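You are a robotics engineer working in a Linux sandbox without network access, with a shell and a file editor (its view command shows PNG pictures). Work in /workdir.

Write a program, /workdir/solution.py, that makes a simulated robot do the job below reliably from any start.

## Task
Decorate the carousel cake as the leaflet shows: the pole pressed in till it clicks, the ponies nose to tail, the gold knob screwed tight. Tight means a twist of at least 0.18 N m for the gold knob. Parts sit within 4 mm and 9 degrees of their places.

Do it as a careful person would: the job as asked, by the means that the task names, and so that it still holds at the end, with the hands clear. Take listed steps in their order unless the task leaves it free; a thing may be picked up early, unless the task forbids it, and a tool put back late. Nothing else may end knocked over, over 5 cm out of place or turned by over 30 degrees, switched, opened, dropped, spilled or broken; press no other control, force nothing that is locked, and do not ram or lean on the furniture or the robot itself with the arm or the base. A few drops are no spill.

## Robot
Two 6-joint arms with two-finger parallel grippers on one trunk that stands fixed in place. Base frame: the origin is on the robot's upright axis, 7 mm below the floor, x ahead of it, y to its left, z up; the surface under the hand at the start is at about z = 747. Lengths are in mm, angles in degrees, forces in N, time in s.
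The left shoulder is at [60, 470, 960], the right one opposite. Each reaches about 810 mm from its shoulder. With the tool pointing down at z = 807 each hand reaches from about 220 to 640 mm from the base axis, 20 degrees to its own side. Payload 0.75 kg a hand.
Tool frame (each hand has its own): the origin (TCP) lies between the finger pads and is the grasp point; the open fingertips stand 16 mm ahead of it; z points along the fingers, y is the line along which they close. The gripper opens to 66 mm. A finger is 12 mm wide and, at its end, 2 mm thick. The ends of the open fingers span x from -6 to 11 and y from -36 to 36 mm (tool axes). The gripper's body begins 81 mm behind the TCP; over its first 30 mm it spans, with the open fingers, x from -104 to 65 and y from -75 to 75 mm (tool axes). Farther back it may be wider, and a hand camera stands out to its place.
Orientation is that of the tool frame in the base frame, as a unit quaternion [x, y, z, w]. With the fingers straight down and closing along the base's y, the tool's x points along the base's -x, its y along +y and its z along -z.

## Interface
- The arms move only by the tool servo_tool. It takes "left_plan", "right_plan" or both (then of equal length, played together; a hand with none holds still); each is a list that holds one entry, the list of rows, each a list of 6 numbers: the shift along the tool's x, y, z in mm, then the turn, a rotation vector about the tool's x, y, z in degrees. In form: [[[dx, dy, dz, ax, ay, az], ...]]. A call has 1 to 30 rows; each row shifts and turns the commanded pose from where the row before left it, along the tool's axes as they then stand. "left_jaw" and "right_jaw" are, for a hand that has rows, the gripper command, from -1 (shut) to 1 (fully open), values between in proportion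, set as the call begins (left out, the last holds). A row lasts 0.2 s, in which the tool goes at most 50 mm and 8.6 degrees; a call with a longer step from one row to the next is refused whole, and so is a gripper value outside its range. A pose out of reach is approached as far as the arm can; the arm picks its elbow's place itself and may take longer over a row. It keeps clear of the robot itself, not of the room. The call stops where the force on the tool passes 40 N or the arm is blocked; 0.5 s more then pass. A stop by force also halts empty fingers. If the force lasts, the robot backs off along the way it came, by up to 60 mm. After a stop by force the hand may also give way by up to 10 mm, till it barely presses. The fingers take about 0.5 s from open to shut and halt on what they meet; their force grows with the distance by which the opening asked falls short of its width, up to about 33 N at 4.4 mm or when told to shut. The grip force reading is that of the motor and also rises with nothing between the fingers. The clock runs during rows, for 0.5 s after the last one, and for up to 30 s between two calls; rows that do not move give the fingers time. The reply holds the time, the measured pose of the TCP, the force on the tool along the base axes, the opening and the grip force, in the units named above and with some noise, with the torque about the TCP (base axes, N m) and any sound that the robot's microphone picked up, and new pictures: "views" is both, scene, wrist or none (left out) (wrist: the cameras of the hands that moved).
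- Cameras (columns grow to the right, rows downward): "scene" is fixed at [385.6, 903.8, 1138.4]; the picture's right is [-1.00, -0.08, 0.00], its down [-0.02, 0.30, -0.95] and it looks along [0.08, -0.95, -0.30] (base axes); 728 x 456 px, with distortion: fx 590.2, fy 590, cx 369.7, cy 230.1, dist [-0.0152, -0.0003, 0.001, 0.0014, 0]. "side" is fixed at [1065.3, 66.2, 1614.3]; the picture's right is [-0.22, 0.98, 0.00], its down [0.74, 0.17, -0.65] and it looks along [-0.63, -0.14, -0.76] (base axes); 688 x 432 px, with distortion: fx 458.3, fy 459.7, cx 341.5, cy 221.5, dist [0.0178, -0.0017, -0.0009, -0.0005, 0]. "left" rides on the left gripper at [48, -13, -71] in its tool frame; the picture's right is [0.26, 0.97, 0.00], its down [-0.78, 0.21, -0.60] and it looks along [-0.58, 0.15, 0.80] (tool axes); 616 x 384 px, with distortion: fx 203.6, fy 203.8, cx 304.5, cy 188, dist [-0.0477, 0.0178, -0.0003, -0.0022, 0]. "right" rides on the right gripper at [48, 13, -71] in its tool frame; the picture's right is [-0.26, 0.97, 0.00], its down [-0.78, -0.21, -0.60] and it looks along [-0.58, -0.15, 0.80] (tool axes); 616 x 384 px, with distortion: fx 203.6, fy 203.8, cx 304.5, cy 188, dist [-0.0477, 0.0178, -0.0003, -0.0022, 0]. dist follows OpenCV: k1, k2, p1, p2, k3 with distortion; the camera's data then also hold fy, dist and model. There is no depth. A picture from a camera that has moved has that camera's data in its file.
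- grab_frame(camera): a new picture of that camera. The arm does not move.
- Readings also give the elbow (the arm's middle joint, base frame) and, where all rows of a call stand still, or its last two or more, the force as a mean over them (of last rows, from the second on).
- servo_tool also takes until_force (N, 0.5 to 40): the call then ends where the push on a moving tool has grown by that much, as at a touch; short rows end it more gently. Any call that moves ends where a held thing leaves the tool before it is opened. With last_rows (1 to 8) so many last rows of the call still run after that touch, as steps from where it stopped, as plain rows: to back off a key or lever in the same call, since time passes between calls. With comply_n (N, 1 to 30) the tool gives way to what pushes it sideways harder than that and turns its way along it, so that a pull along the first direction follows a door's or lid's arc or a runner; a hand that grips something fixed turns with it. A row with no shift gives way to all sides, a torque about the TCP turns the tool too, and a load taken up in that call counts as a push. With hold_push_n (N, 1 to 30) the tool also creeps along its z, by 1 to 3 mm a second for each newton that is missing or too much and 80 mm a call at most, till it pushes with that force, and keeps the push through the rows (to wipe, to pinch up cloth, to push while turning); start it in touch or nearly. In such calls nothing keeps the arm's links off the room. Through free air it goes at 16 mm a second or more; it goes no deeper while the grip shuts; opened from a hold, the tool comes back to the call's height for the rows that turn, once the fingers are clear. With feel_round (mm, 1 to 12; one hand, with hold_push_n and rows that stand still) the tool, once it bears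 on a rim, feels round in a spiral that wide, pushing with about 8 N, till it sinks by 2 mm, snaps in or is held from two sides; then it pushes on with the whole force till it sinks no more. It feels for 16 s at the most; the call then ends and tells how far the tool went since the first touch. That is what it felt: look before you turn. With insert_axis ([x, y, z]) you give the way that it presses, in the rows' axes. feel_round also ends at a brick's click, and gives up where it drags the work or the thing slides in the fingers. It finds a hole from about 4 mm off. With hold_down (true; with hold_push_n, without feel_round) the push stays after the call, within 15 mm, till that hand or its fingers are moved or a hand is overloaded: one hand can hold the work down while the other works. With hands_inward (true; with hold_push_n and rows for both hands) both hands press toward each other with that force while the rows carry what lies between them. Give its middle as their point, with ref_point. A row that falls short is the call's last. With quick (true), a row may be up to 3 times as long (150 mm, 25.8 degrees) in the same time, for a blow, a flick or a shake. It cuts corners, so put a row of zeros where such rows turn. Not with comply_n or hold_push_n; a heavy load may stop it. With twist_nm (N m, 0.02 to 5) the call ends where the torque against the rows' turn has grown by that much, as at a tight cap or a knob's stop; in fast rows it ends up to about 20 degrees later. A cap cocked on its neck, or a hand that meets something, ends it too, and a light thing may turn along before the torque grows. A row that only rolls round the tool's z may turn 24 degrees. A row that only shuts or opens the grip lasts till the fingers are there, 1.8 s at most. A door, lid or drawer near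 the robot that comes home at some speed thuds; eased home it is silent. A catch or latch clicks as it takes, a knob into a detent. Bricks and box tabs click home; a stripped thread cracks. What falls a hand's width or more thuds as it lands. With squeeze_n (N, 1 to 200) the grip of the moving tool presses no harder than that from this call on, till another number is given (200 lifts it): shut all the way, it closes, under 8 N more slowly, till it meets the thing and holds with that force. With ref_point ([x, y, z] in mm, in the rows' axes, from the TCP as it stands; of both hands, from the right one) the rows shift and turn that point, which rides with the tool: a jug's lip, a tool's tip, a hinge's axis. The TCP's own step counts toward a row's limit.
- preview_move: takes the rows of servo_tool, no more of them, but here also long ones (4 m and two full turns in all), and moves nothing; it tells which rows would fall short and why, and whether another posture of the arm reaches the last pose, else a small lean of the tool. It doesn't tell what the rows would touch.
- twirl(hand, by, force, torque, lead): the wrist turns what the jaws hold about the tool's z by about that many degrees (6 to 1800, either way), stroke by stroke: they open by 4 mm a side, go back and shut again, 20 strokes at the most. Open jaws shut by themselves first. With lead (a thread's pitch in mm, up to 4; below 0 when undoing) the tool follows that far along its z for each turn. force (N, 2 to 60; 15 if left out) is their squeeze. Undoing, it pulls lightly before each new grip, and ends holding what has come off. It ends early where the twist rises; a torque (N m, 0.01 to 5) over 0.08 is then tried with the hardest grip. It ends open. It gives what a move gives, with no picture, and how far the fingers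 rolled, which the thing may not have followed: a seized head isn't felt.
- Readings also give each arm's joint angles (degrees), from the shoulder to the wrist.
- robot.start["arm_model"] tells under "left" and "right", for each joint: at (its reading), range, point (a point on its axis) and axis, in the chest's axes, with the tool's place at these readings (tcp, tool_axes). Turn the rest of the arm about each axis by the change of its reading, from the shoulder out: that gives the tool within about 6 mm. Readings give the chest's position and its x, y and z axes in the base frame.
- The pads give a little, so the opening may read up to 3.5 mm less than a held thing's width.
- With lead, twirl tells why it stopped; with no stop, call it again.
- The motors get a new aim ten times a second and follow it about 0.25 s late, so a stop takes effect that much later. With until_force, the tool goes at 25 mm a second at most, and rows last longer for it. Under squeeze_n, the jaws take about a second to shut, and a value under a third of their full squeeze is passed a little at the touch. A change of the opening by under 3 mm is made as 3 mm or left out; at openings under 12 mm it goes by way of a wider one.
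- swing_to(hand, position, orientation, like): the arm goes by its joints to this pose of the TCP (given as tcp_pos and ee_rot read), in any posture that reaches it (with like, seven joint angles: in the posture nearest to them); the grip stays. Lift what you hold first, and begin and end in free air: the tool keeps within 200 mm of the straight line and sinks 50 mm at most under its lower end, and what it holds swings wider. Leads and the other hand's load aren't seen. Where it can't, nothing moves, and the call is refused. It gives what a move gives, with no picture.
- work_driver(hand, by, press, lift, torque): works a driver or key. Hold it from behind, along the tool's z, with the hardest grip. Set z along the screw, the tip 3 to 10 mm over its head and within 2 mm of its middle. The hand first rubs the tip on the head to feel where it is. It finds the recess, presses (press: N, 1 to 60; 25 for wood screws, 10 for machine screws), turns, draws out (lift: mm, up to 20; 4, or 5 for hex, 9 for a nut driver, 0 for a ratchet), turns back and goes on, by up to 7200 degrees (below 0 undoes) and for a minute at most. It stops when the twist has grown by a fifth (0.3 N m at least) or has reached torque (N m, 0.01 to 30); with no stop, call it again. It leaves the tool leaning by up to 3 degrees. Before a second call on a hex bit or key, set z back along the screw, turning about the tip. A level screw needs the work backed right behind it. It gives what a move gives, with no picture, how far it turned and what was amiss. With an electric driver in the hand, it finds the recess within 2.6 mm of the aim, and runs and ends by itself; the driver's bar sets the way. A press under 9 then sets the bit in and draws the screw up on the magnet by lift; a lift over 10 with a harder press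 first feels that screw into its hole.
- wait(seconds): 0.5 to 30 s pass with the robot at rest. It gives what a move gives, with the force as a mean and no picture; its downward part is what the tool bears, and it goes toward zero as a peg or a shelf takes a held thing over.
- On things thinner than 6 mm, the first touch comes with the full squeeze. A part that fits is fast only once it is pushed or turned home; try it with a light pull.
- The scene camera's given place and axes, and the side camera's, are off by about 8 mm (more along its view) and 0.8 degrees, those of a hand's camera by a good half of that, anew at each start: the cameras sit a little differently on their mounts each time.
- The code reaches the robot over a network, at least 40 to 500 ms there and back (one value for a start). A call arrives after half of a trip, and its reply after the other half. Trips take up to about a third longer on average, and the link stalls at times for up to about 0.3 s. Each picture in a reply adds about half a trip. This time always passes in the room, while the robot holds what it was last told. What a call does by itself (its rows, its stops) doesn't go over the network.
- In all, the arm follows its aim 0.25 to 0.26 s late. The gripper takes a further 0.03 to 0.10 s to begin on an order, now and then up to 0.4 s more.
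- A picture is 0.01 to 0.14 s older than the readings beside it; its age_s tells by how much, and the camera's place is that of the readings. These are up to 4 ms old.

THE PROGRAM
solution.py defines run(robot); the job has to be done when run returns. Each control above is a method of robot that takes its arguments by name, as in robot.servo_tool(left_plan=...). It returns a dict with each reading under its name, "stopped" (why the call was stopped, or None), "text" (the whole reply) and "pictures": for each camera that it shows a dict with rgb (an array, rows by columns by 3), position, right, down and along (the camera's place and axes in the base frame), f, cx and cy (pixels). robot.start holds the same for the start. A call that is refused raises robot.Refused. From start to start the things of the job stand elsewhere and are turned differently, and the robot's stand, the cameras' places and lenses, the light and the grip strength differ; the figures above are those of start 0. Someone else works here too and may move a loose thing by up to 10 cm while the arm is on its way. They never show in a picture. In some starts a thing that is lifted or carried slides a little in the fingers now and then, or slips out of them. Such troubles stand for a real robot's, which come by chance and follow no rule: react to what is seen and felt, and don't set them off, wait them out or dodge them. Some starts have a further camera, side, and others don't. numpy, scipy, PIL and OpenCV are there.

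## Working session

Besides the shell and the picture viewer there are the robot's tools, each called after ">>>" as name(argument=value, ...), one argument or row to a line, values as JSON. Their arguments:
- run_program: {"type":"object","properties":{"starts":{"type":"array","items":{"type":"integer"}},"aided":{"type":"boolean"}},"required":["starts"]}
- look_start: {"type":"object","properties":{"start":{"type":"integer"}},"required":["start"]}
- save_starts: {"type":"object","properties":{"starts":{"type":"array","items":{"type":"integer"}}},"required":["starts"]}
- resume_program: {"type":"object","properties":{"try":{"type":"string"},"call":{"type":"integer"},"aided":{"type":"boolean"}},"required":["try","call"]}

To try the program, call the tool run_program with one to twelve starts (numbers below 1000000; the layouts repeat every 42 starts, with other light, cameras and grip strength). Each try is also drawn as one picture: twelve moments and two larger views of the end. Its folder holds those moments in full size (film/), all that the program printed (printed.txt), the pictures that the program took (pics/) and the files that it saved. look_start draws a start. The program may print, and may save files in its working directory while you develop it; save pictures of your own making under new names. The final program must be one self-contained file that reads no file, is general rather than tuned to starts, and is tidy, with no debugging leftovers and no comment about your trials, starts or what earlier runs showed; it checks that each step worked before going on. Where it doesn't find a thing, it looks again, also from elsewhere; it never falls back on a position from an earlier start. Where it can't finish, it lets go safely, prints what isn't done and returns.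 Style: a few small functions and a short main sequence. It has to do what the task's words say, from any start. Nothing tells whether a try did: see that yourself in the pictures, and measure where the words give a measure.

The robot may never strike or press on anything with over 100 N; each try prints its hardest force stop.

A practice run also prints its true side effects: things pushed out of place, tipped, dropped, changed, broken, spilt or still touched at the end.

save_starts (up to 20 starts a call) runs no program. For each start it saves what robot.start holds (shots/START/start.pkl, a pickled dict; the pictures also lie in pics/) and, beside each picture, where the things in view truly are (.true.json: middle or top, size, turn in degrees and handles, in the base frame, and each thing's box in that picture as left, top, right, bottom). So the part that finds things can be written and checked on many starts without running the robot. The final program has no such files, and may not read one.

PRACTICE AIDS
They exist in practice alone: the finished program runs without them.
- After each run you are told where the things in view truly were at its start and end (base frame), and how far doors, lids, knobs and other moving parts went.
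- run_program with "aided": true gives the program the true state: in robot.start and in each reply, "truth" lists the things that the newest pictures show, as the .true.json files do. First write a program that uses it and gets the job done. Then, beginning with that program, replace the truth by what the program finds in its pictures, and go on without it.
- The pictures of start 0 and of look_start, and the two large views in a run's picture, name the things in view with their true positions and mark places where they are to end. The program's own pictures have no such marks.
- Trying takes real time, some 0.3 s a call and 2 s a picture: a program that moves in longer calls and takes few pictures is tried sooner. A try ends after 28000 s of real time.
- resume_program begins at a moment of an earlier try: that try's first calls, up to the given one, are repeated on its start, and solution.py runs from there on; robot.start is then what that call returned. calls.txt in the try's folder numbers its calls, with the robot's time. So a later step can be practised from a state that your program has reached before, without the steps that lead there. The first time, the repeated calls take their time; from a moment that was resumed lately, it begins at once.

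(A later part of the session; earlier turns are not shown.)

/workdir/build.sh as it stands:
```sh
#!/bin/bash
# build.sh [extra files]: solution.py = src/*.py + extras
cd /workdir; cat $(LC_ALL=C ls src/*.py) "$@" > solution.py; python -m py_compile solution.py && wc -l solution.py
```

```bash
cd /workdir && sed -n 1450,1803p solution.py
```

```text
            return
    raise Trouble(f"the {lost[0].kind.name} is nowhere to be seen")


@contextmanager
def looking_again(scene):
    """After any trouble within, say what it was and look over the table."""
    try:
        yield
    except Trouble as trouble:
        print(f"Looking again: {trouble}.")
        look_round(scene)


def move(scene, arm, thing, grip, base, pose, fasten):
    """Take a thing and set it at a pose on the base. If that fails, put it back and draw the hand clear."""
    origin, seat = (thing.base, inv(thing.base.pose) @ thing.pose), inv(base.pose) @ pose
    stays = thing.is_at(pose)
    park(scene, scene.other(arm))
    if thing.kind.wide and base is not scene.ground and not stays:
        look_ahead(scene, arm, base, pose @ shift(z=thing.kind.depth), grip)
    try:
        reach_for(scene, arm, thing, grip)
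        grasp(arm, thing)
        if not stays:
            set_down(scene, arm, base, seat)
        if stays or thing.kind.period == 360:
            straighten(scene, arm, base, seat)
        if fasten:
            fasten(arm)
    except Trouble:
        if thing.base is None and gripped(arm, thing):
            set_down(scene, arm, *origin, back=True)
        raise
    finally:
        if thing.base is None:
            scene.put(thing, base, seat)
            thing.lost = True   # it has dropped, perhaps into its place
        release(arm, thing)
    views = [scene.look(arm)]
    if base.kind in (CAKE, DECK):
        with suppress(Trouble):
            check(scene, base, views)
    check(scene, thing, views)


def bring(scene, thing, base, seat, relays=(), fasten=None):
    """Move a thing, in as many moves as it takes, till it is seen at its seat on the base."""
    for attempt in range(10):
        arm, grip, holder, pose = next_move(scene, thing, base, base.pose @ seat, relays)
        with looking_again(scene):
            move(scene, arm, thing, grip, holder, pose, holder is base and fasten)
        slack = 2.5 + attempt if thing.kind in PONIES else 5 + attempt
        thing.done = thing.is_at(base.pose @ seat) and abs(thing.turn_to(base.pose @ seat)) < slack
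        if thing.done:
            return
        if len(arm.snags) > 3:
            break
    raise Trouble(f"the {thing.kind.name} is not in its place")


# ---------------------------------------------------------------- the job

PITCH, TIGHT, SHORT_STROKE = 1.5, 0.22, 24


def spans(scene, points):
    """The level distances of the points from the two shoulders."""
    return np.array([norm((points - arm.stand[:3, 3])[..., :2], axis=-1) for arm in scene.arms])


def best_way(scene, cost):
    """The way from the cake to the free place where the cost is least."""
    cake = scene[CAKE]
    ways = np.mgrid[-170:171:5, -80:81:5, 0:1].reshape(3, -1).T
    others = KDTree(scene.cloud(cake, *scene.on(cake))[:, :2])
    room = np.min([others.query((cake.place + share * ways)[:, :2])[0] for share in (0.25, 0.5, 0.75, 1)], axis=0) - 142
    efforts = norm(ways * [0.1, 0.3, 0], axis=1)
    return ways[np.argmin(cost(cake.place + ways) + 20 * np.maximum(14 - room, 0) + efforts)]


def socket_grip(scene, way):
    """The arm and the grip to slide the cake that way: one finger before its socket and one behind."""
    cake = scene[CAKE]
    start = upright(cake.place, atan2(way[1], way[0]))
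    costs = np.array([own_costs(CAKE, arm) + place_costs(scene, arm, cake, start, 25)
                      + place_costs(scene, arm, cake, shift(*way) @ start, 25) for arm in scene.arms])
    costs[..., AZIMUTHS % 180 != 90] = np.inf
    if costs.min() > HOPELESS:
        raise Trouble("no hand can slide the cake")
    number, *index = np.unravel_index(costs.argmin(), costs.shape)
    return scene.arms[number], inv(cake.pose) @ start @ grips_on(CAKE)[tuple(index)] @ shift(z=11)


def slide_cake(scene, way):
    """Slide the cake, its socket caged loosely between the fingers, which keep clear of the sponge."""
    cake, ahead = scene[CAKE], unit(way)
    arm, grip = socket_grip(scene, way)
    try:
        reach_for(scene, arm, cake, grip)
        arm.send([STILL], **arm.jaw(CAKE.width + 6))
        for length, push in ((3, 2), (norm(way) + 3, 5)):
            arm.glide(shift(*length * ahead) @ cake.pose @ grip, 4, push=push, toward=ahead)
        arm.glide(shift(*-3 * ahead) @ arm.tool, push=0.1)
        scene.move(cake, shift(*(arm.tool - cake.pose @ grip)[:2, 3]) @ cake.pose)
    finally:
        release(arm, cake)
    arm.glide(shift(z=100) @ arm.tool)
    if not scene.locate(cake, [scene.look(arm)], [4, 4, 0.5, 0, 0, 3]):
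        raise Trouble("the cake did not slide")


def place_cake(scene, cost):
    """Slide the cake to where the cost is least: in short legs, since the socket creeps along the fingers."""
    look_round(scene)
    for _ in range(6):
        way = best_way(scene, cost)
        if norm(way) > 15:
            with looking_again(scene):
                slide_cake(scene, way / np.ceil(norm(way) / 60))


def empty_rings(scene, rings=range(8)):
    cake = scene[CAKE]
    return [ring for ring in rings if not any(thing.done and norm(thing.place - apply(cake.pose, RINGS[ring])) < 20
                                              for thing in scene.on(cake))]


def fill_rings(scene, rings=range(8)):
    """Fill those of the rings that are empty. Meringues may change hands in the two nearest rings."""
    cake = scene[CAKE]
    for ring in empty_rings(scene, rings):
        relays = [shift(*RINGS[relay]) for relay in empty_rings(scene, {2, 3} - {ring})]
        loose = [thing for thing in scene.things if thing.kind is MERINGUES[ring % 2] and not thing.done]
        meringue = min(loose, key=lambda thing: norm(thing.place - cake.place + [200, 0, 0]))
        bring(scene, meringue, cake, shift(*RINGS[ring]), relays)


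def set_meringues(scene):
    """Fill the rings. For the far ones the cake is drawn nearer, and then pushed back."""
    home = scene[CAKE].place
    leeway = np.clip(spans(scene, home).max() - 750, 34, 41)

    def out_of_reach(places):
        return sum(np.maximum(spans(scene, places + RINGS[ring]).min(0), 570) for ring in (0, 7))

    def out_of_place(places):
        return spans(scene, places).max(0) + 100 * np.maximum(norm(places - home, axis=1) - leeway, 0)

    for _ in range(3):
        fill_rings(scene, (4, 5))
        place_cake(scene, out_of_reach)
        fill_rings(scene, (0, 7, 1, 6))
        place_cake(scene, out_of_place)
        fill_rings(scene, (2, 3))
        look_round(scene)
        if not empty_rings(scene) and norm(scene[CAKE].place - home) < 47:
            return
    raise Trouble("a meringue or the cake is out of its place")


def press_home(arm):
    """Press the held pole down, harder and harder, till it clicks."""
    start = arm.tool
    for push in range(6, 40, 4):
        if "snap" not in arm.heard:
            arm.glide(shift(z=(arm.tool - start)[2, 3]) @ start, push=push)
    arm.follow([arm.joints], push=0.1)


def set_pole(scene):
    for _ in range(3):
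        bring(scene, scene[POLE], scene[CAKE], shift(z=68), fasten=press_home)
        if any("snap" in arm.heard for arm in scene.arms):
            scene[POLE].pose = scene[CAKE].pose @ shift(z=68)
            return
    raise Trouble("the pole did not click")


def set_deck(scene):
    bring(scene, scene[DECK], scene[POLE], shift(z=34))
    scene[DECK].pose = scene[DECK].pose_like(scene[POLE].pose)


def set_barrel(scene):
    bring(scene, scene[BARREL], scene[POLE], shift(z=50))


def set_ponies(scene):
    """Fill the sockets, the farthest from the rack first, so that ponies can change hands in the nearer ones."""
    deck = scene[DECK]
    order = list(np.argsort(-norm(apply(deck.pose, SOCKETS) - scene[RACK].place + [200, 0, 0], axis=1)))
    while order:
        socket = order.pop(0)
        loose = [thing for thing in scene.things if thing.kind is PONIES[socket % 2] and not thing.done]
        pony = min(loose, key=lambda thing: spans(scene, thing.place).min())
        bring(scene, pony, deck, PONY_SEATS[socket], [PONY_SEATS[relay] for relay in order[-3:]])


def line_up_ponies(scene):
    """See the ponies from all round, and straighten those that have turned in their sockets."""
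    deck = scene[DECK]
    look_round(scene)
    for pony in scene.on(deck):
        seat = PONY_SEATS[norm(apply(deck.pose, SOCKETS) - pony.place, axis=1).argmin()]
        if abs(pony.turn_to(deck.pose @ seat)) > 3.5:
            bring(scene, pony, deck, seat)


def set_canopy(scene):
    bring(scene, scene[CANOPY], scene[POLE], upright(122 * UP, 7.5))


def longest_stroke(scene, knob):
    """The arm, the grip and the angle of the longest clockwise turn that a hand can give the knob.

    Its elbow and its wrist stay well bent all the way.
    """
    costs = np.array([own_costs(KNOB, arm) + place_costs(scene, arm, knob, knob.pose, 10) for arm in scene.arms])
    bent = np.array([arm.solve(knob.pose @ grips_on(KNOB))[..., [2, 4]].min(-1) > 31 for arm in scene.arms])
    steps = np.cumprod([np.roll(bent & (costs < 3.5), step, -1) for step in range(len(AZIMUTHS))], axis=0).sum(0)
    if steps.max() < 2:
        raise Trouble("no hand can turn the knob")
    number, *index = np.unravel_index(steps.argmax(), steps.shape)
    return scene.arms[number], grips_on(KNOB)[tuple(index)], (steps.max() - 1) * TURN_STEP


def canopy_turn(scene, arm):
    """How far the canopy has turned clockwise since it was last seen."""
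    canopy, before = scene[CANOPY], scene[CANOPY].pose
    scene.locate(canopy, [scene.look(arm)], [1.5, 1.5, 0.5, 0.3, 0.3, 5])
    return (canopy.turn_to(before) + 10) % CANOPY.period - 10


def wind(scene, arm, grip, angle):
    """Wind the knob down by up to that angle. True once it is seated and drags the carousel along."""
    knob, seated = scene[KNOB], scene[CANOPY].height + 35.2
    reach_for(scene, arm, knob, grip)
    pose = knob.pose = upright(knob.place)
    grasp(arm, knob)
    dragged = canopy_turn(scene, arm)
    while angle > 5:
        part = min(angle, np.clip((knob.height - seated) / PITCH * 360, SHORT_STROKE, 55))
        swivel(arm, pose, -part, 2 if part <= SHORT_STROKE else 4, push=1.5, twist_nm=TIGHT)
        pose, angle = pose @ turn("z", -part), angle - part
        knob.height = max(knob.height - PITCH * part / 360, seated)
        dragged += canopy_turn(scene, arm)
        if arm.reply["stopped"] or dragged > 2:
            return norm(knob.place - scene[CANOPY].place) < 38
    return False


def grasp_flats(arm, knob, grip):
    """Grip the knob where the fingers shut farthest: on two of its twelve flats, round which they cannot slip."""
    pose, angles = knob.pose, np.array([0, -10, -20])

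    def width_at(angle):
        arm.follow([arm.joints] * 2, **arm.jaw(KNOB.width + SPARE))
        arm.glide(pose @ turn("z", angle) @ grip)
        arm.settle(pose @ turn("z", angle) @ grip, 1, PAD)
        grasp(arm, knob)
        return arm.opening

    widths = np.array([width_at(angle) for angle in angles])
    width_at(atan2(-widths @ sin(12 * angles), -widths @ cos(12 * angles)) / 12 % -30)


def twist(scene, arm, grip, angle):
    """Give the seated knob a brisk turn. True if it is tight: it stops the hand, or the pole slips round with it."""
    knob, grip = scene[KNOB], turn("z", (75 - angle) / 2) @ grip
    reach_for(scene, arm, knob, grip)
    pose = knob.pose = upright(knob.place)
    grasp_flats(arm, knob, grip)
    canopy_turn(scene, arm)
    swivel(arm, pose, -45, 5, push=1.5, twist_nm=2 * TIGHT)
    return 17 < canopy_turn(scene, arm) % CANOPY.period < 43 or bool(arm.reply["stopped"])


def turn_knob(scene, stroke):
    """Give the knob one such stroke and let go. True if the stroke reached its aim."""
    knob = scene[KNOB]
    knob.pose = upright(knob.place)
    arm, grip, angle = longest_stroke(scene, knob)
    with looking_again(scene):
        try:
            return stroke(scene, arm, grip, angle)
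        finally:
            release(arm, knob)
    return False


def screw_knob(scene):
    bring(scene, scene[KNOB], scene[CANOPY], shift(z=41))
    if not any(turn_knob(scene, wind) for _ in range(30)):
        raise Trouble("the knob does not go down")


def tighten_knob(scene):
    if not any(turn_knob(scene, twist) for _ in range(4)):
        print("The knob may not be tight.")


def swing_pennant(scene):
    """If no hand can well take the flag along its pennant, swing that round by shutting the fingers on it."""
    flag, swings = scene[FLAG], wrap(AZIMUTHS)
    costs = by_yaw([[place_costs(scene, arm, flag, flag.pose, 25, spun=True)] for arm in scene.arms])[:, 0]
    costs += np.array([own_costs(FLAG, arm).ravel() for arm in scene.arms])[:, None]
    costs += np.where(abs(swings) > 60, np.inf, 3 * (swings != 0) + abs(swings) / 60)[:, None]
    number, yaw, grip = np.unravel_index(costs.argmin(), costs.shape)
    if yaw:
        arm, swing = scene.arms[number], turn("z", swings[yaw])
        try:
            reach_for(scene, arm, flag, swing @ grips_on(FLAG).reshape(-1, 4, 4)[grip], 50)
            grasp(arm, flag)
            flag.pose = flag.pose @ swing
        finally:
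            release(arm, flag)
        check(scene, flag, [scene.look(arm)])


def set_flag(scene):
    """Set the flag, and turn it till a look from all round shows it pointing as in the leaflet."""
    knob, flag, seat = scene[KNOB], scene[FLAG], upright(13.5 * UP, -90)
    for _ in range(2):
        with looking_again(scene):
            swing_pennant(scene)
    for slack in (4, 5, 6, 8):
        knob.pose = upright(knob.place, yaw_of(scene[CAKE].pose))
        bring(scene, flag, knob, seat)
        look_round(scene)
        if abs(flag.turn_to(scene[CAKE].pose @ seat)) < slack:
            return
    raise Trouble("the flag points the wrong way")


def find_parts(scene):
    if search(scene, survey(scene.arms)):
        look_round(scene)


def run(robot):
    scene = Scene([Arm(robot, "left", 1), Arm(robot, "right", -1)])
    steps = [find_parts, set_meringues, set_pole, set_deck, set_barrel, set_ponies, line_up_ponies, set_canopy,
             screw_knob, tighten_knob, set_flag, fill_rings]
    try:
        while steps:
            steps[0](scene)
            steps.pop(0)
        print("The cake is decorated.")
    except (Trouble, robot.Refused) as trouble:
        print(f"Stopped: {trouble}. Not done:", ", ".join(step.__name__.replace("_", " ") for step in steps))
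    for arm in scene.arms:
        with suppress(Trouble, robot.Refused):
            park(scene, arm)
```

```bash
cd /workdir && ./build.sh && grep -n -i -E "pickle|truth|open\(" solution.py; python -c "import solution" && nproc
```

```text
1803 solution.py
2
```

>>> run_program(
  starts=[301,305,309,313,317,321,325,329,333,337],
  aided=false,
)

```text
start 301: the program ran to its end; ended at 2108 s after 1290 calls; force stops 0; side effects: none; picture: runs/085_start301/film.png
truly, at the start (base frame, mm): carousel ring cake middle [515.0, -19.0, 793.0], turned -91.0 degrees; carousel deck middle [543.0, 236.0, 756.0], turned -76.0 degrees; carousel barrel middle [459.0, -339.0, 784.0], turned -57.0 degrees; white sugar pony middle [590.0, -235.0, 793.0], turned -84.0 degrees; pink sugar pony middle [542.0, -318.0, 793.0], turned -84.0 degrees; white sugar pony middle [606.0, -390.0, 793.0], turned -84.0 degrees; pink sugar pony middle [598.0, -312.0, 793.0], turned -84.0 degrees; white sugar pony middle [550.0, -395.0, 793.0], turned -84.0 degrees; pink sugar pony middle [535.0, -240.0, 793.0], turned -84.0 degrees; striped canopy middle [342.0, 238.0, 766.0], turned -86.0 degrees; blue flag middle [468.0, 357.0, 779.0], turned -93.0 degrees; pink meringue middle [394.0, -208.0, 762.0], turned -161.0 degrees; yellow meringue middle [323.0, -76.0, 762.0], turned -5.0 degrees; pink meringue middle [575.0, -497.0, 762.0], turned -118.0 degrees; yellow meringue middle [355.0, -377.0, 762.0], turned 88.0 degrees; pink meringue middle [510.0, -520.0, 762.0], turned 33.0 degrees
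truly, at the end (base frame, mm): carousel ring cake middle [477.0, -4.0, 793.0], turned -89.0 degrees; carousel deck middle [477.0, -4.0, 858.0], turned -141.0 degrees; carousel barrel middle [478.0, -4.0, 902.0], turned 55.0 degrees; white sugar pony middle [490.0, -54.0, 893.0], turned 15.0 degrees; pink sugar pony middle [473.0, 48.0, 894.0], turned -169.0 degrees; white sugar pony middle [426.0, 20.0, 894.0], turned -112.0 degrees; pink sugar pony middle [437.0, -43.0, 893.0], turned -48.0 degrees; white sugar pony middle [523.0, 34.0, 894.0], turned 122.0 degrees; pink sugar pony middle [532.0, -19.0, 893.0], turned 70.0 degrees; striped canopy middle [478.0, -4.0, 956.0], turned 143.0 degrees; blue flag middle [477.0, -19.0, 1013.0], turned -87.0 degrees; pink meringue middle [365.0, -53.0, 774.0], turned 58.0 degrees; yellow meringue middle [432.0, -118.0, 774.0], turned 99.0 degrees; pink meringue middle [428.0, 108.0, 774.0], turned -81.0 degrees; yellow meringue middle [523.0, 111.0, 774.0], turned 108.0 degrees; pink meringue middle [526.0, -116.0, 774.0], turned -84.0 degrees
The cake is decorated.

start 305: the program ran to its end; ended at 2059 s after 1160 calls; force stops 0; side effects: none; picture: runs/085_start305/film.png
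truly, at the start (base frame, mm): carousel ring cake middle [420.0, 7.0, 781.0], turned -88.0 degrees; carousel deck middle [573.0, 258.0, 745.0], turned 79.0 degrees; carousel barrel middle [621.0, -236.0, 772.0], turned -107.0 degrees; white sugar pony middle [547.0, -214.0, 781.0], turned -88.0 degrees; pink sugar pony middle [493.0, -294.0, 781.0], turned -88.0 degrees; white sugar pony middle [551.0, -370.0, 781.0], turned -88.0 degrees; pink sugar pony middle [549.0, -292.0, 781.0], turned -88.0 degrees; white sugar pony middle [495.0, -372.0, 781.0], turned -88.0 degrees; pink sugar pony middle [491.0, -216.0, 781.0], turned -88.0 degrees; striped canopy middle [362.0, 283.0, 755.0], turned -94.0 degrees; blue flag middle [400.0, 404.0, 768.0], turned -103.0 degrees; pink meringue middle [305.0, -227.0, 751.0], turned 178.0 degrees; yellow meringue middle [360.0, -269.0, 751.0], turned -114.0 degrees; pink meringue middle [438.0, -290.0, 751.0], turned -171.0 degrees; yellow meringue middle [612.0, -344.0, 751.0], turned 104.0 degrees; pink meringue middle [322.0, -324.0, 751.0], turned 81.0 degrees
truly, at the end (base frame, mm): carousel ring cake middle [388.0, 16.0, 781.0], turned -88.0 degrees; carousel deck middle [389.0, 16.0, 847.0], turned -95.0 degrees; carousel barrel middle [389.0, 16.0, 891.0], turned -95.0 degrees; white sugar pony middle [389.0, -36.0, 882.0], turned -3.0 degrees; pink sugar pony middle [393.0, 74.0, 882.0], turned 174.0 degrees; white sugar pony middle [340.0, 49.0, 882.0], turned -127.0 degrees; pink sugar pony middle [344.0, -11.0, 882.0], turned -65.0 degrees; white sugar pony middle [434.0, 42.0, 882.0], turned 113.0 degrees; pink sugar pony middle [438.0, -13.0, 882.0], turned 53.0 degrees; striped canopy middle [389.0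, 16.0, 944.0], turned -50.0 degrees; blue flag middle [388.0, 1.0, 1002.0], turned -91.0 degrees; pink meringue middle [276.0, -35.0, 763.0], turned 37.0 degrees; yellow meringue middle [344.0, -99.0, 763.0], turned 33.0 degrees; pink meringue middle [439.0, -97.0, 763.0], turned -22.0 degrees; yellow meringue middle [274.0, 58.0, 763.0], turned 99.0 degrees; pink meringue middle [501.0, 66.0, 763.0], turned 15.0 degrees
Looking again: the yellow meringue is not where it should be.
The cake is decorated.

start 309: the program ran to its end; ended at 2040 s after 1259 calls; force stops 0; side effects: none; picture: runs/085_start309/film.png
truly, at the start (base frame, mm): carousel ring cake middle [495.0, -78.0, 782.0], turned -98.0 degrees; carousel deck middle [655.0, 187.0, 745.0], turned -115.0 degrees; carousel barrel middle [588.0, -513.0, 773.0], turned -14.0 degrees; white sugar pony middle [554.0, -304.0, 782.0], turned -97.0 degrees; pink sugar pony middle [488.0, -374.0, 782.0], turned -97.0 degrees; white sugar pony middle [534.0, -459.0, 782.0], turned -97.0 degrees; pink sugar pony middle [544.0, -381.0, 782.0], turned -97.0 degrees; white sugar pony middle [479.0, -452.0, 782.0], turned -97.0 degrees; pink sugar pony middle [498.0, -297.0, 782.0], turned -97.0 degrees; striped canopy middle [416.0, 180.0, 755.0], turned -93.0 degrees; blue flag middle [538.0, 339.0, 768.0], turned -105.0 degrees; pink meringue middle [309.0, -358.0, 751.0], turned -126.0 degrees; yellow meringue middle [360.0, -272.0, 751.0], turned -179.0 degrees; pink meringue middle [324.0, -15.0, 751.0], turned -180.0 degrees; yellow meringue middle [282.0, -221.0, 751.0], turned -75.0 degrees; pink meringue middle [615.0, -296.0, 751.0], turned -174.0 degrees
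truly, at the end (base frame, mm): carousel ring cake middle [468.0, -52.0, 782.0], turned -100.0 degrees; carousel deck middle [468.0, -51.0, 847.0], turned -169.0 degrees; carousel barrel middle [468.0, -51.0, 891.0], turned 66.0 degrees; white sugar pony middle [455.0, -101.0, 883.0], turned -18.0 degrees; pink sugar pony middle [480.0, -1.0, 883.0], turned 162.0 degrees; white sugar pony middle [430.0, -15.0, 883.0], turned -137.0 degrees; pink sugar pony middle [414.0, -67.0, 883.0], turned -78.0 degrees; white sugar pony middle [522.0, -36.0, 883.0], turned 104.0 degrees; pink sugar pony middle [505.0, -87.0, 883.0], turned 43.0 degrees; striped canopy middle [468.0, -51.0, 945.0], turned 121.0 degrees; blue flag middle [464.0, -66.0, 1002.0], turned -100.0 degrees; pink meringue middle [588.0, -25.0, 763.0], turned 114.0 degrees; yellow meringue middle [533.0, 52.0, 763.0], turned 104.0 degrees; pink meringue middle [348.0, -78.0, 763.0], turned 163.0 degrees; yellow meringue middle [572.0, -117.0, 763.0], turned -114.0 degrees; pink meringue middle [441.0, 67.0, 763.0], turned -100.0 degrees
Looking again: the cake is not where it should be.
The cake is decorated.

start 313: the program ran to its end; ended at 2056 s after 1165 calls; force stops 0; side effects: none; picture: runs/085_start313/film.png
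truly, at the start (base frame, mm): carousel ring cake middle [481.0, -53.0, 791.0], turned -92.0 degrees; carousel deck middle [581.0, 192.0, 755.0], turned -84.0 degrees; carousel barrel middle [472.0, -236.0, 782.0], turned 30.0 degrees; white sugar pony middle [594.0, -259.0, 791.0], turned -93.0 degrees; pink sugar pony middle [534.0, -334.0, 791.0], turned -93.0 degrees; white sugar pony middle [587.0, -415.0, 791.0], turned -93.0 degrees; pink sugar pony middle [590.0, -337.0, 791.0], turned -93.0 degrees; white sugar pony middle [531.0, -412.0, 791.0], turned -93.0 degrees; pink sugar pony middle [538.0, -256.0, 791.0], turned -93.0 degrees; striped canopy middle [391.0, 248.0, 764.0], turned -91.0 degrees; blue flag middle [624.0, 344.0, 778.0], turned -114.0 degrees; pink meringue middle [347.0, -468.0, 761.0], turned 71.0 degrees; yellow meringue middle [353.0, -239.0, 761.0], turned 110.0 degrees; pink meringue middle [304.0, -143.0, 761.0], turned 67.0 degrees; yellow meringue middle [470.0, -372.0, 761.0], turned -99.0 degrees; pink meringue middle [480.0, -528.0, 761.0], turned 175.0 degrees
truly, at the end (base frame, mm): carousel ring cake middle [453.0, -33.0, 791.0], turned -88.0 degrees; carousel deck middle [453.0, -34.0, 857.0], turned -147.0 degrees; carousel barrel middle [453.0, -34.0, 900.0], turned 130.0 degrees; white sugar pony middle [460.0, -85.0, 892.0], turned 1.0 degrees; pink sugar pony middle [454.0, 18.0, 892.0], turned -175.0 degrees; white sugar pony middle [409.0, -12.0, 892.0], turned -114.0 degrees; pink sugar pony middle [408.0, -68.0, 892.0], turned -56.0 degrees; white sugar pony middle [502.0, -1.0, 892.0], turned 121.0 degrees; pink sugar pony middle [506.0, -55.0, 892.0], turned 63.0 degrees; striped canopy middle [453.0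, -33.0, 954.0], turned 90.0 degrees; pink meringue middle [504.0, -145.0, 773.0], turned -82.0 degrees; yellow meringue middle [410.0, -148.0, 773.0], turned 20.0 degrees; pink meringue middle [343.0, -85.0, 773.0], turned -79.0 degrees; yellow meringue middle [568.0, -76.0, 773.0], turned -1.0 degrees; pink meringue middle [402.0, 79.0, 773.0], turned 49.0 degrees; yellow meringue middle [339.0, 10.0, 773.0], turned -83.0 degrees
Looking again: the pink meringue is not where it should be.
The cake is decorated.

start 317: the program ran to its end; ended at 2517 s after 1209 calls; force stops 0; side effects: none; picture: runs/085_start317/film.png
truly, at the start (base frame, mm): carousel ring cake middle [498.0, -91.0, 788.0], turned -90.0 degrees; carousel deck middle [575.0, 177.0, 752.0], turned -178.0 degrees; carousel barrel middle [313.0, -233.0, 779.0], turned 57.0 degrees; white sugar pony middle [601.0, -296.0, 788.0], turned -87.0 degrees; pink sugar pony middle [548.0, -377.0, 788.0], turned -87.0 degrees; white sugar pony middle [607.0, -452.0, 788.0], turned -87.0 degrees; pink sugar pony middle [604.0, -374.0, 788.0], turned -87.0 degrees; white sugar pony middle [552.0, -455.0, 788.0], turned -87.0 degrees; pink sugar pony middle [545.0, -299.0, 788.0], turned -87.0 degrees; striped canopy middle [371.0, 283.0, 761.0], turned -167.0 degrees; blue flag middle [612.0, 288.0, 775.0], turned -86.0 degrees; pink meringue middle [675.0, -281.0, 758.0], turned 125.0 degrees; yellow meringue middle [389.0, -420.0, 758.0], turned 12.0 degrees; pink meringue middle [722.0, -409.0, 758.0], turned 142.0 degrees; yellow meringue middle [558.0, -593.0, 758.0], turned 101.0 degrees; pink meringue middle [378.0, -346.0, 758.0], turned 104.0 degrees
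truly, at the end (base frame, mm): carousel ring cake middle [468.0, -62.0, 788.0], turned -90.0 degrees; carousel deck middle [468.0, -62.0, 854.0], turned 91.0 degrees; carousel barrel middle [468.0, -62.0, 897.0], turned 140.0 degrees; white sugar pony middle [474.0, -113.0, 889.0], turned 4.0 degrees; pink sugar pony middle [462.0, -5.0, 889.0], turned -179.0 degrees; white sugar pony middle [424.0, -39.0, 889.0], turned -115.0 degrees; pink sugar pony middle [422.0, -95.0, 889.0], turned -56.0 degrees; white sugar pony middle [509.0, -31.0, 889.0], turned 119.0 degrees; pink sugar pony middle [520.0, -84.0, 889.0], turned 63.0 degrees; striped canopy middle [468.0, -62.0, 951.0], turned 46.0 degrees; blue flag middle [468.0, -77.0, 1008.0], turned -90.0 degrees; pink meringue middle [515.0, -175.0, 770.0], turned -127.0 degrees; yellow meringue middle [582.0, -108.0, 770.0], turned -100.0 degrees; pink meringue middle [420.0, 50.0, 770.0], turned 0.0 degrees; yellow meringue middle [354.0, -17.0, 770.0], turned 41.0 degrees; pink meringue middle [581.0, -14.0, 770.0], turned 144.0 degrees
The cake is decorated.

start 321: the program ran to its end; ended at 1830 s after 1096 calls; force stops 0; side effects: none; picture: runs/085_start321/film.png
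truly, at the start (base frame, mm): carousel ring cake middle [500.0, -104.0, 781.0], turned -89.0 degrees; carousel deck middle [570.0, 145.0, 745.0], turned -84.0 degrees; carousel barrel middle [352.0, -608.0, 772.0], turned 33.0 degrees; white sugar pony middle [549.0, -307.0, 781.0], turned -91.0 degrees; pink sugar pony middle [492.0, -384.0, 781.0], turned -91.0 degrees; white sugar pony middle [548.0, -463.0, 781.0], turned -91.0 degrees; pink sugar pony middle [548.0, -385.0, 781.0], turned -91.0 degrees; white sugar pony middle [492.0, -462.0, 781.0], turned -91.0 degrees; pink sugar pony middle [493.0, -306.0, 781.0], turned -91.0 degrees; striped canopy middle [346.0, 188.0, 754.0], turned -65.0 degrees; blue flag middle [632.0, 290.0, 768.0], turned -88.0 degrees; pink meringue middle [265.0, -429.0, 751.0], turned -102.0 degrees; yellow meringue middle [437.0, -362.0, 751.0], turned -134.0 degrees; pink meringue middle [660.0, -508.0, 751.0], turned 76.0 degrees; yellow meringue middle [428.0, -505.0, 751.0], turned -24.0 degrees; pink meringue middle [404.0, -554.0, 751.0], turned -136.0 degrees
truly, at the end (base frame, mm): carousel ring cake middle [473.0, -78.0, 781.0], turned -92.0 degrees; carousel deck middle [474.0, -78.0, 847.0], turned -162.0 degrees; carousel barrel middle [474.0, -78.0, 890.0], turned -56.0 degrees; white sugar pony middle [468.0, -130.0, 882.0], turned -10.0 degrees; pink sugar pony middle [484.0, -20.0, 882.0], turned 165.0 degrees; white sugar pony middle [432.0, -48.0, 882.0], turned -130.0 degrees; pink sugar pony middle [422.0, -101.0, 882.0], turned -72.0 degrees; white sugar pony middle [525.0, -56.0, 882.0], turned 109.0 degrees; pink sugar pony middle [515.0, -109.0, 882.0], turned 48.0 degrees; striped canopy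 middle [474.0, -78.0, 944.0], turned -16.0 degrees; blue flag middle [474.0, -93.0, 1002.0], turned -94.0 degrees; pink meringue middle [358.0, -121.0, 763.0], turned 35.0 degrees; yellow meringue middle [585.0, -130.0, 763.0], turned -59.0 degrees; pink meringue middle [430.0, 35.0, 763.0], turned -90.0 degrees; yellow meringue middle [524.0, 34.0, 763.0], turned -9.0 degrees; pink meringue middle [516.0, -193.0, 763.0], turned 100.0 degrees
The cake is decorated.

start 325: the program ran to its end; ended at 2419 s after 1476 calls; force stops 0; side effects: none; picture: runs/085_start325/film.png
truly, at the start (base frame, mm): carousel ring cake middle [494.0, 7.0, 789.0], turned -88.0 degrees; carousel deck middle [525.0, 271.0, 752.0], turned -77.0 degrees; carousel barrel middle [626.0, -433.0, 780.0], turned 123.0 degrees; white sugar pony middle [660.0, -202.0, 789.0], turned -89.0 degrees; pink sugar pony middle [605.0, -280.0, 789.0], turned -89.0 degrees; white sugar pony middle [662.0, -358.0, 789.0], turned -89.0 degrees; pink sugar pony middle [661.0, -280.0, 789.0], turned -89.0 degrees; white sugar pony middle [606.0, -358.0, 789.0], turned -89.0 degrees; pink sugar pony middle [604.0, -202.0, 789.0], turned -89.0 degrees; striped canopy middle [333.0, 248.0, 762.0], turned -90.0 degrees; blue flag middle [520.0, 411.0, 775.0], turned -117.0 degrees; pink meringue middle [320.0, -138.0, 758.0], turned -20.0 degrees; yellow meringue middle [515.0, -211.0, 758.0], turned 44.0 degrees; pink meringue middle [393.0, -216.0, 758.0], turned -139.0 degrees; yellow meringue middle [399.0, -333.0, 758.0], turned -145.0 degrees; pink meringue middle [467.0, -224.0, 758.0], turned -142.0 degrees
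truly, at the end (base frame, mm): carousel ring cake middle [456.0, 4.0, 789.0], turned -79.0 degrees; carousel deck middle [457.0, 4.0, 854.0], turned -88.0 degrees; carousel barrel middle [456.0, 3.0, 898.0], turned 98.0 degrees; white sugar pony middle [464.0, -47.0, 889.0], turned 4.0 degrees; pink sugar pony middle [449.0, 60.0, 889.0], turned -177.0 degrees; white sugar pony middle [413.0, 26.0, 890.0], turned -115.0 degrees; pink sugar pony middle [412.0, -30.0, 889.0], turned -60.0 degrees; white sugar pony middle [498.0, 36.0, 889.0], turned 120.0 degrees; pink sugar pony middle [509.0, -18.0, 889.0], turned 63.0 degrees; striped canopy middle [456.0, 3.0, 952.0], turned 104.0 degrees; blue flag middle [459.0, -11.0, 1009.0], turned -80.0 degrees; pink meringue middle [353.0, -63.0, 770.0], turned -152.0 degrees; yellow meringue middle [430.0, -116.0, 770.0], turned 72.0 degrees; pink meringue middle [559.0, 72.0, 770.0], turned 90.0 degrees; yellow meringue middle [577.0, -21.0, 770.0], turned 36.0 degrees; pink meringue middle [524.0, -99.0, 770.0], turned -163.0 degrees
The cake is decorated.

start 329: the program ran to its end; ended at 1912 s after 1156 calls; force stops 0; side effects: none; picture: runs/085_start329/film.png
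truly, at the start (base frame, mm): carousel ring cake middle [519.0, -57.0, 795.0], turned -87.0 degrees; carousel deck middle [597.0, 216.0, 758.0], turned 91.0 degrees; carousel barrel middle [693.0, -301.0, 786.0], turned 173.0 degrees; white sugar pony middle [599.0, -254.0, 795.0], turned -87.0 degrees; pink sugar pony middle [547.0, -335.0, 795.0], turned -87.0 degrees; white sugar pony middle [606.0, -410.0, 795.0], turned -87.0 degrees; pink sugar pony middle [602.0, -332.0, 795.0], turned -87.0 degrees; white sugar pony middle [551.0, -413.0, 795.0], turned -87.0 degrees; pink sugar pony middle [543.0, -257.0, 795.0], turned -87.0 degrees; striped canopy middle [411.0, 228.0, 768.0], turned -88.0 degrees; blue flag middle [606.0, 327.0, 781.0], turned -91.0 degrees; pink meringue middle [380.0, -377.0, 764.0], turned -3.0 degrees; yellow meringue middle [327.0, -141.0, 764.0], turned -52.0 degrees; pink meringue middle [460.0, -248.0, 764.0], turned -108.0 degrees; yellow meringue middle [317.0, -269.0, 764.0], turned 127.0 degrees; pink meringue middle [441.0, -503.0, 764.0], turned 44.0 degrees
truly, at the end (base frame, mm): carousel ring cake middle [480.0, -44.0, 795.0], turned -89.0 degrees; carousel deck middle [481.0, -44.0, 860.0], turned 37.0 degrees; carousel barrel middle [481.0, -44.0, 904.0], turned 180.0 degrees; white sugar pony middle [492.0, -94.0, 895.0], turned 10.0 degrees; pink sugar pony middle [473.0, 15.0, 896.0], turned -175.0 degrees; white sugar pony middle [435.0, -20.0, 896.0], turned -114.0 degrees; pink sugar pony middle [438.0, -81.0, 895.0], turned -54.0 degrees; white sugar pony middle [523.0, -6.0, 895.0], turned 124.0 degrees; pink sugar pony middle [530.0, -60.0, 895.0], turned 65.0 degrees; striped canopy middle [481.0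, -44.0, 958.0], turned 94.0 degrees; blue flag middle [480.0, -59.0, 1015.0], turned -90.0 degrees; pink meringue middle [593.0, 5.0, 776.0], turned 64.0 degrees; yellow meringue middle [436.0, -159.0, 776.0], turned -150.0 degrees; pink meringue middle [368.0, -94.0, 776.0], turned 21.0 degrees; yellow meringue middle [595.0, -89.0, 776.0], turned 172.0 degrees; pink meringue middle [431.0, 68.0, 776.0], turned 130.0 degrees
The cake is decorated.

start 333: the program ran to its end; ended at 2355 s after 1393 calls; force stops 0; side effects: none; picture: runs/085_start333/film.png
truly, at the start (base frame, mm): carousel ring cake middle [519.0, -49.0, 794.0], turned -88.0 degrees; carousel deck middle [594.0, 205.0, 757.0], turned -177.0 degrees; carousel barrel middle [412.0, -408.0, 785.0], turned 80.0 degrees; white sugar pony middle [656.0, -243.0, 794.0], turned -91.0 degrees; pink sugar pony middle [598.0, -320.0, 794.0], turned -91.0 degrees; white sugar pony middle [653.0, -399.0, 794.0], turned -91.0 degrees; pink sugar pony middle [654.0, -321.0, 794.0], turned -91.0 degrees; white sugar pony middle [597.0, -398.0, 794.0], turned -91.0 degrees; pink sugar pony middle [600.0, -242.0, 794.0], turned -91.0 degrees; striped canopy middle [411.0, 197.0, 767.0], turned -99.0 degrees; blue flag middle [713.0, 359.0, 781.0], turned -57.0 degrees; pink meringue middle [520.0, -416.0, 763.0], turned 90.0 degrees; yellow meringue middle [334.0, -361.0, 763.0], turned 112.0 degrees; pink meringue middle [496.0, -231.0, 763.0], turned 137.0 degrees; yellow meringue middle [334.0, -145.0, 763.0], turned -34.0 degrees; pink meringue middle [335.0, -84.0, 763.0], turned -37.0 degrees
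truly, at the end (base frame, mm): carousel ring cake middle [481.0, -33.0, 794.0], turned -90.0 degrees; carousel deck middle [482.0, -33.0, 860.0], turned 135.0 degrees; carousel barrel middle [482.0, -32.0, 903.0], turned 169.0 degrees; white sugar pony middle [473.0, -84.0, 895.0], turned -13.0 degrees; pink sugar pony middle [492.0, 23.0, 895.0], turned 159.0 degrees; white sugar pony middle [440.0, 9.0, 895.0], turned -133.0 degrees; pink sugar pony middle [429.0, -52.0, 895.0], turned -78.0 degrees; white sugar pony middle [535.0, -13.0, 895.0], turned 103.0 degrees; pink sugar pony middle [525.0, -69.0, 895.0], turned 43.0 degrees; striped canopy middle [482.0, -32.0, 957.0], turned -62.0 degrees; blue flag middle [481.0, -47.0, 1014.0], turned -92.0 degrees; pink meringue middle [436.0, 81.0, 775.0], turned 151.0 degrees; yellow meringue middle [595.0, -81.0, 775.0], turned 0.0 degrees; pink meringue middle [527.0, -146.0, 775.0], turned 151.0 degrees; yellow meringue middle [433.0, -146.0, 775.0], turned -132.0 degrees; pink meringue middle [367.0, -78.0, 775.0], turned 23.0 degrees
The cake is decorated.

start 337: the program ran to its end; ended at 1968 s after 1186 calls; force stops 0; side effects: none; picture: runs/085_start337/film.png
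truly, at the start (base frame, mm): carousel ring cake middle [486.0, -21.0, 794.0], turned -91.0 degrees; carousel deck middle [560.0, 217.0, 757.0], turned 174.0 degrees; carousel barrel middle [337.0, -253.0, 785.0], turned -145.0 degrees; white sugar pony middle [587.0, -219.0, 794.0], turned -82.0 degrees; pink sugar pony middle [543.0, -304.0, 794.0], turned -82.0 degrees; white sugar pony middle [609.0, -374.0, 794.0], turned -82.0 degrees; pink sugar pony middle [598.0, -296.0, 794.0], turned -82.0 degrees; white sugar pony middle [554.0, -382.0, 794.0], turned -82.0 degrees; pink sugar pony middle [532.0, -227.0, 794.0], turned -82.0 degrees; striped canopy middle [380.0, 239.0, 767.0], turned -89.0 degrees; blue flag middle [530.0, 386.0, 780.0], turned -89.0 degrees; pink meringue middle [346.0, -199.0, 763.0], turned -89.0 degrees; yellow meringue middle [396.0, -249.0, 763.0], turned 53.0 degrees; pink meringue middle [434.0, -450.0, 763.0], turned -98.0 degrees; yellow meringue middle [472.0, -254.0, 763.0], turned 35.0 degrees; pink meringue middle [340.0, -330.0, 763.0], turned -118.0 degrees
truly, at the end (base frame, mm): carousel ring cake middle [454.0, 3.0, 794.0], turned -92.0 degrees; carousel deck middle [454.0, 3.0, 859.0], turned 92.0 degrees; carousel barrel middle [454.0, 3.0, 903.0], turned -44.0 degrees; white sugar pony middle [461.0, -48.0, 895.0], turned 4.0 degrees; pink sugar pony middle [449.0, 60.0, 895.0], turned 179.0 degrees; white sugar pony middle [411.0, 25.0, 895.0], turned -114.0 degrees; pink sugar pony middle [409.0, -31.0, 895.0], turned -59.0 degrees; white sugar pony middle [500.0, 37.0, 895.0], turned 126.0 degrees; pink sugar pony middle [506.0, -19.0, 895.0], turned 58.0 degrees; striped canopy middle [454.0, 3.0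, 957.0], turned 88.0 degrees; blue flag middle [454.0, -12.0, 1014.0], turned -89.0 degrees; pink meringue middle [339.0, -41.0, 775.0], turned 10.0 degrees; yellow meringue middle [566.0, -48.0, 775.0], turned 35.0 degrees; pink meringue middle [497.0, -111.0, 775.0], turned 118.0 degrees; yellow meringue middle [503.0, 113.0, 775.0], turned -160.0 degrees; pink meringue middle [568.0, 47.0, 775.0], turned -104.0 degrees
The cake is decorated.
```

View /workdir/runs/085_start313/film.png

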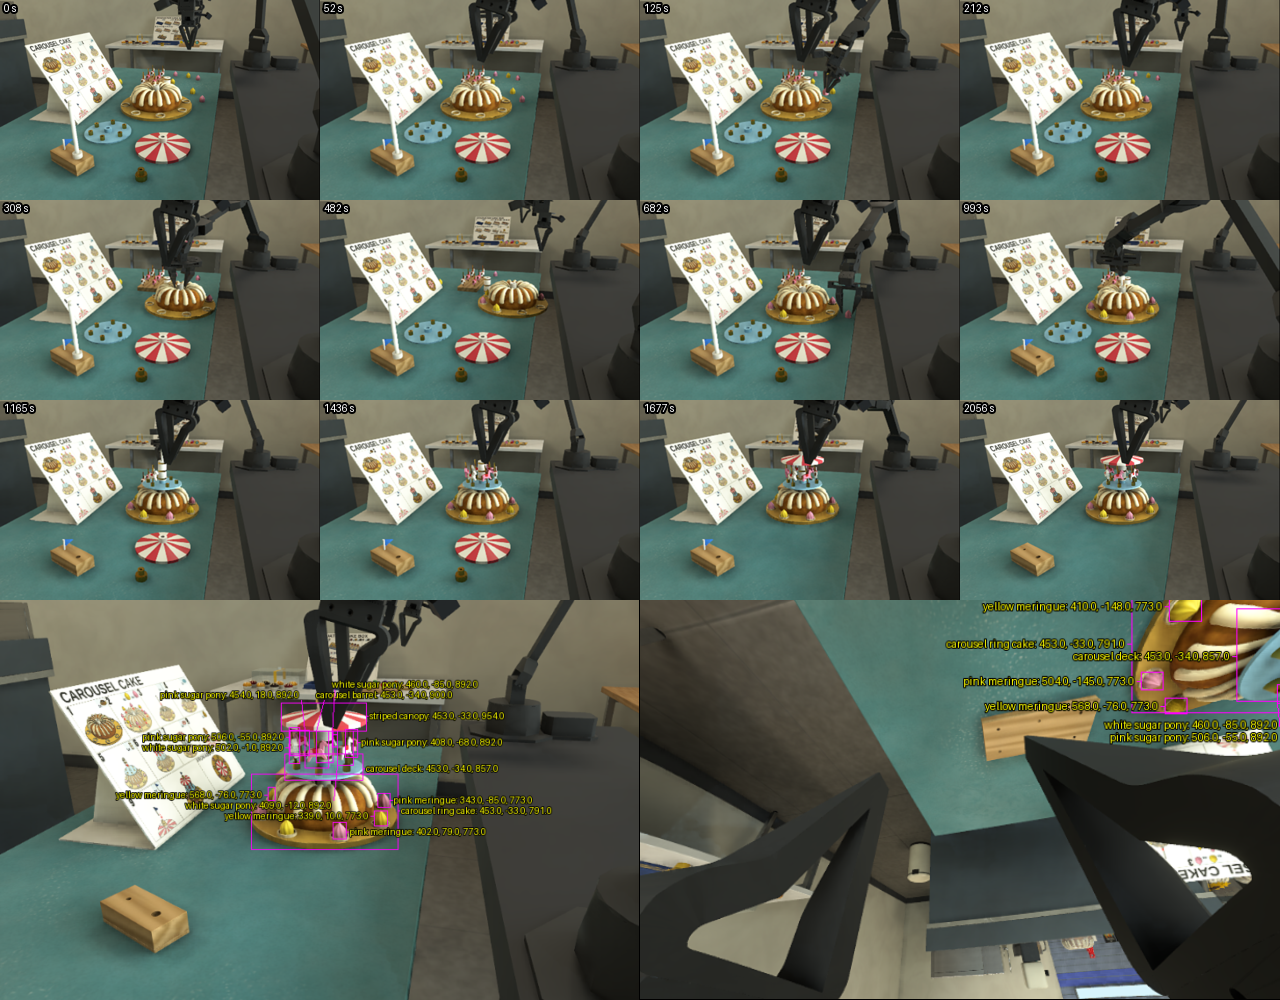

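```bash
cd /workdir && ls runs/085_start313 runs/085_start313/film && cat runs/085_start313/printed.txt && tail -5 runs/085_start313/calls.txt
```

```text
runs/085_start313:
calls.txt
film
film.png
pics
printed.txt
solution.py

runs/085_start313/film:
00_0s.png
01_52s.png
02_125s.png
03_212s.png
04_308s.png
05_482s.png
06_682s.png
07_993s.png
08_1165s.png
09_1436s.png
10_1677s.png
11_2056s.png
Looking again: the pink meringue is not where it should be.
The cake is decorated.
1161 2039.3 s servo_tool
1162 2039.5 s grab_frame
1163 2042.8 s servo_tool
1164 2043.0 s grab_frame
1165 2056.2 s servo_tool
```

```bash
cd /workdir && ls runs/085_start313/pics | tail -45 | head -50; cat > tmp/ends.py <<'E'
import sys,glob,cv2,numpy as np,re
rows=[]
for d in sys.argv[1:]:
    f=sorted(glob.glob(f'runs/{d}/pics/*.png'),key=lambda p:int(re.findall(r'(\d+)_',p.split('/')[-1])[0]))[-20:]
    ims=[cv2.imread(f[i]) for i in (0,3,10,13)]
    for im in ims: cv2.putText(im,d,(5,20),0,0.6,(0,255,255),2)
    rows.append(np.hstack(ims))
cv2.imwrite('tmp/a.png',np.vstack(rows))
E
python tmp/ends.py 085_start313 085_start301 085_start305
```

```text
923_left.png
924_left.json
924_left.png
933_left.json
933_left.png
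936_right.json
936_right.png
943_right.json
943_right.png
945_right.json
945_right.png
947_right.json
947_right.png
950_right.json
950_right.png
955_right.json
955_right.png
959_right.json
959_right.png
961_right.json
961_right.png
963_right.json
963_right.png
965_right.json
965_right.png
970_right.json
970_right.png
975_right.json
975_right.png
977_right.json
977_right.png
979_right.json
979_right.png
981_right.json
981_right.png
986_right.json
986_right.png
990_right.json
990_right.png
992_right.json
992_right.png
994_right.json
994_right.png
997_right.json
997_right.png
```

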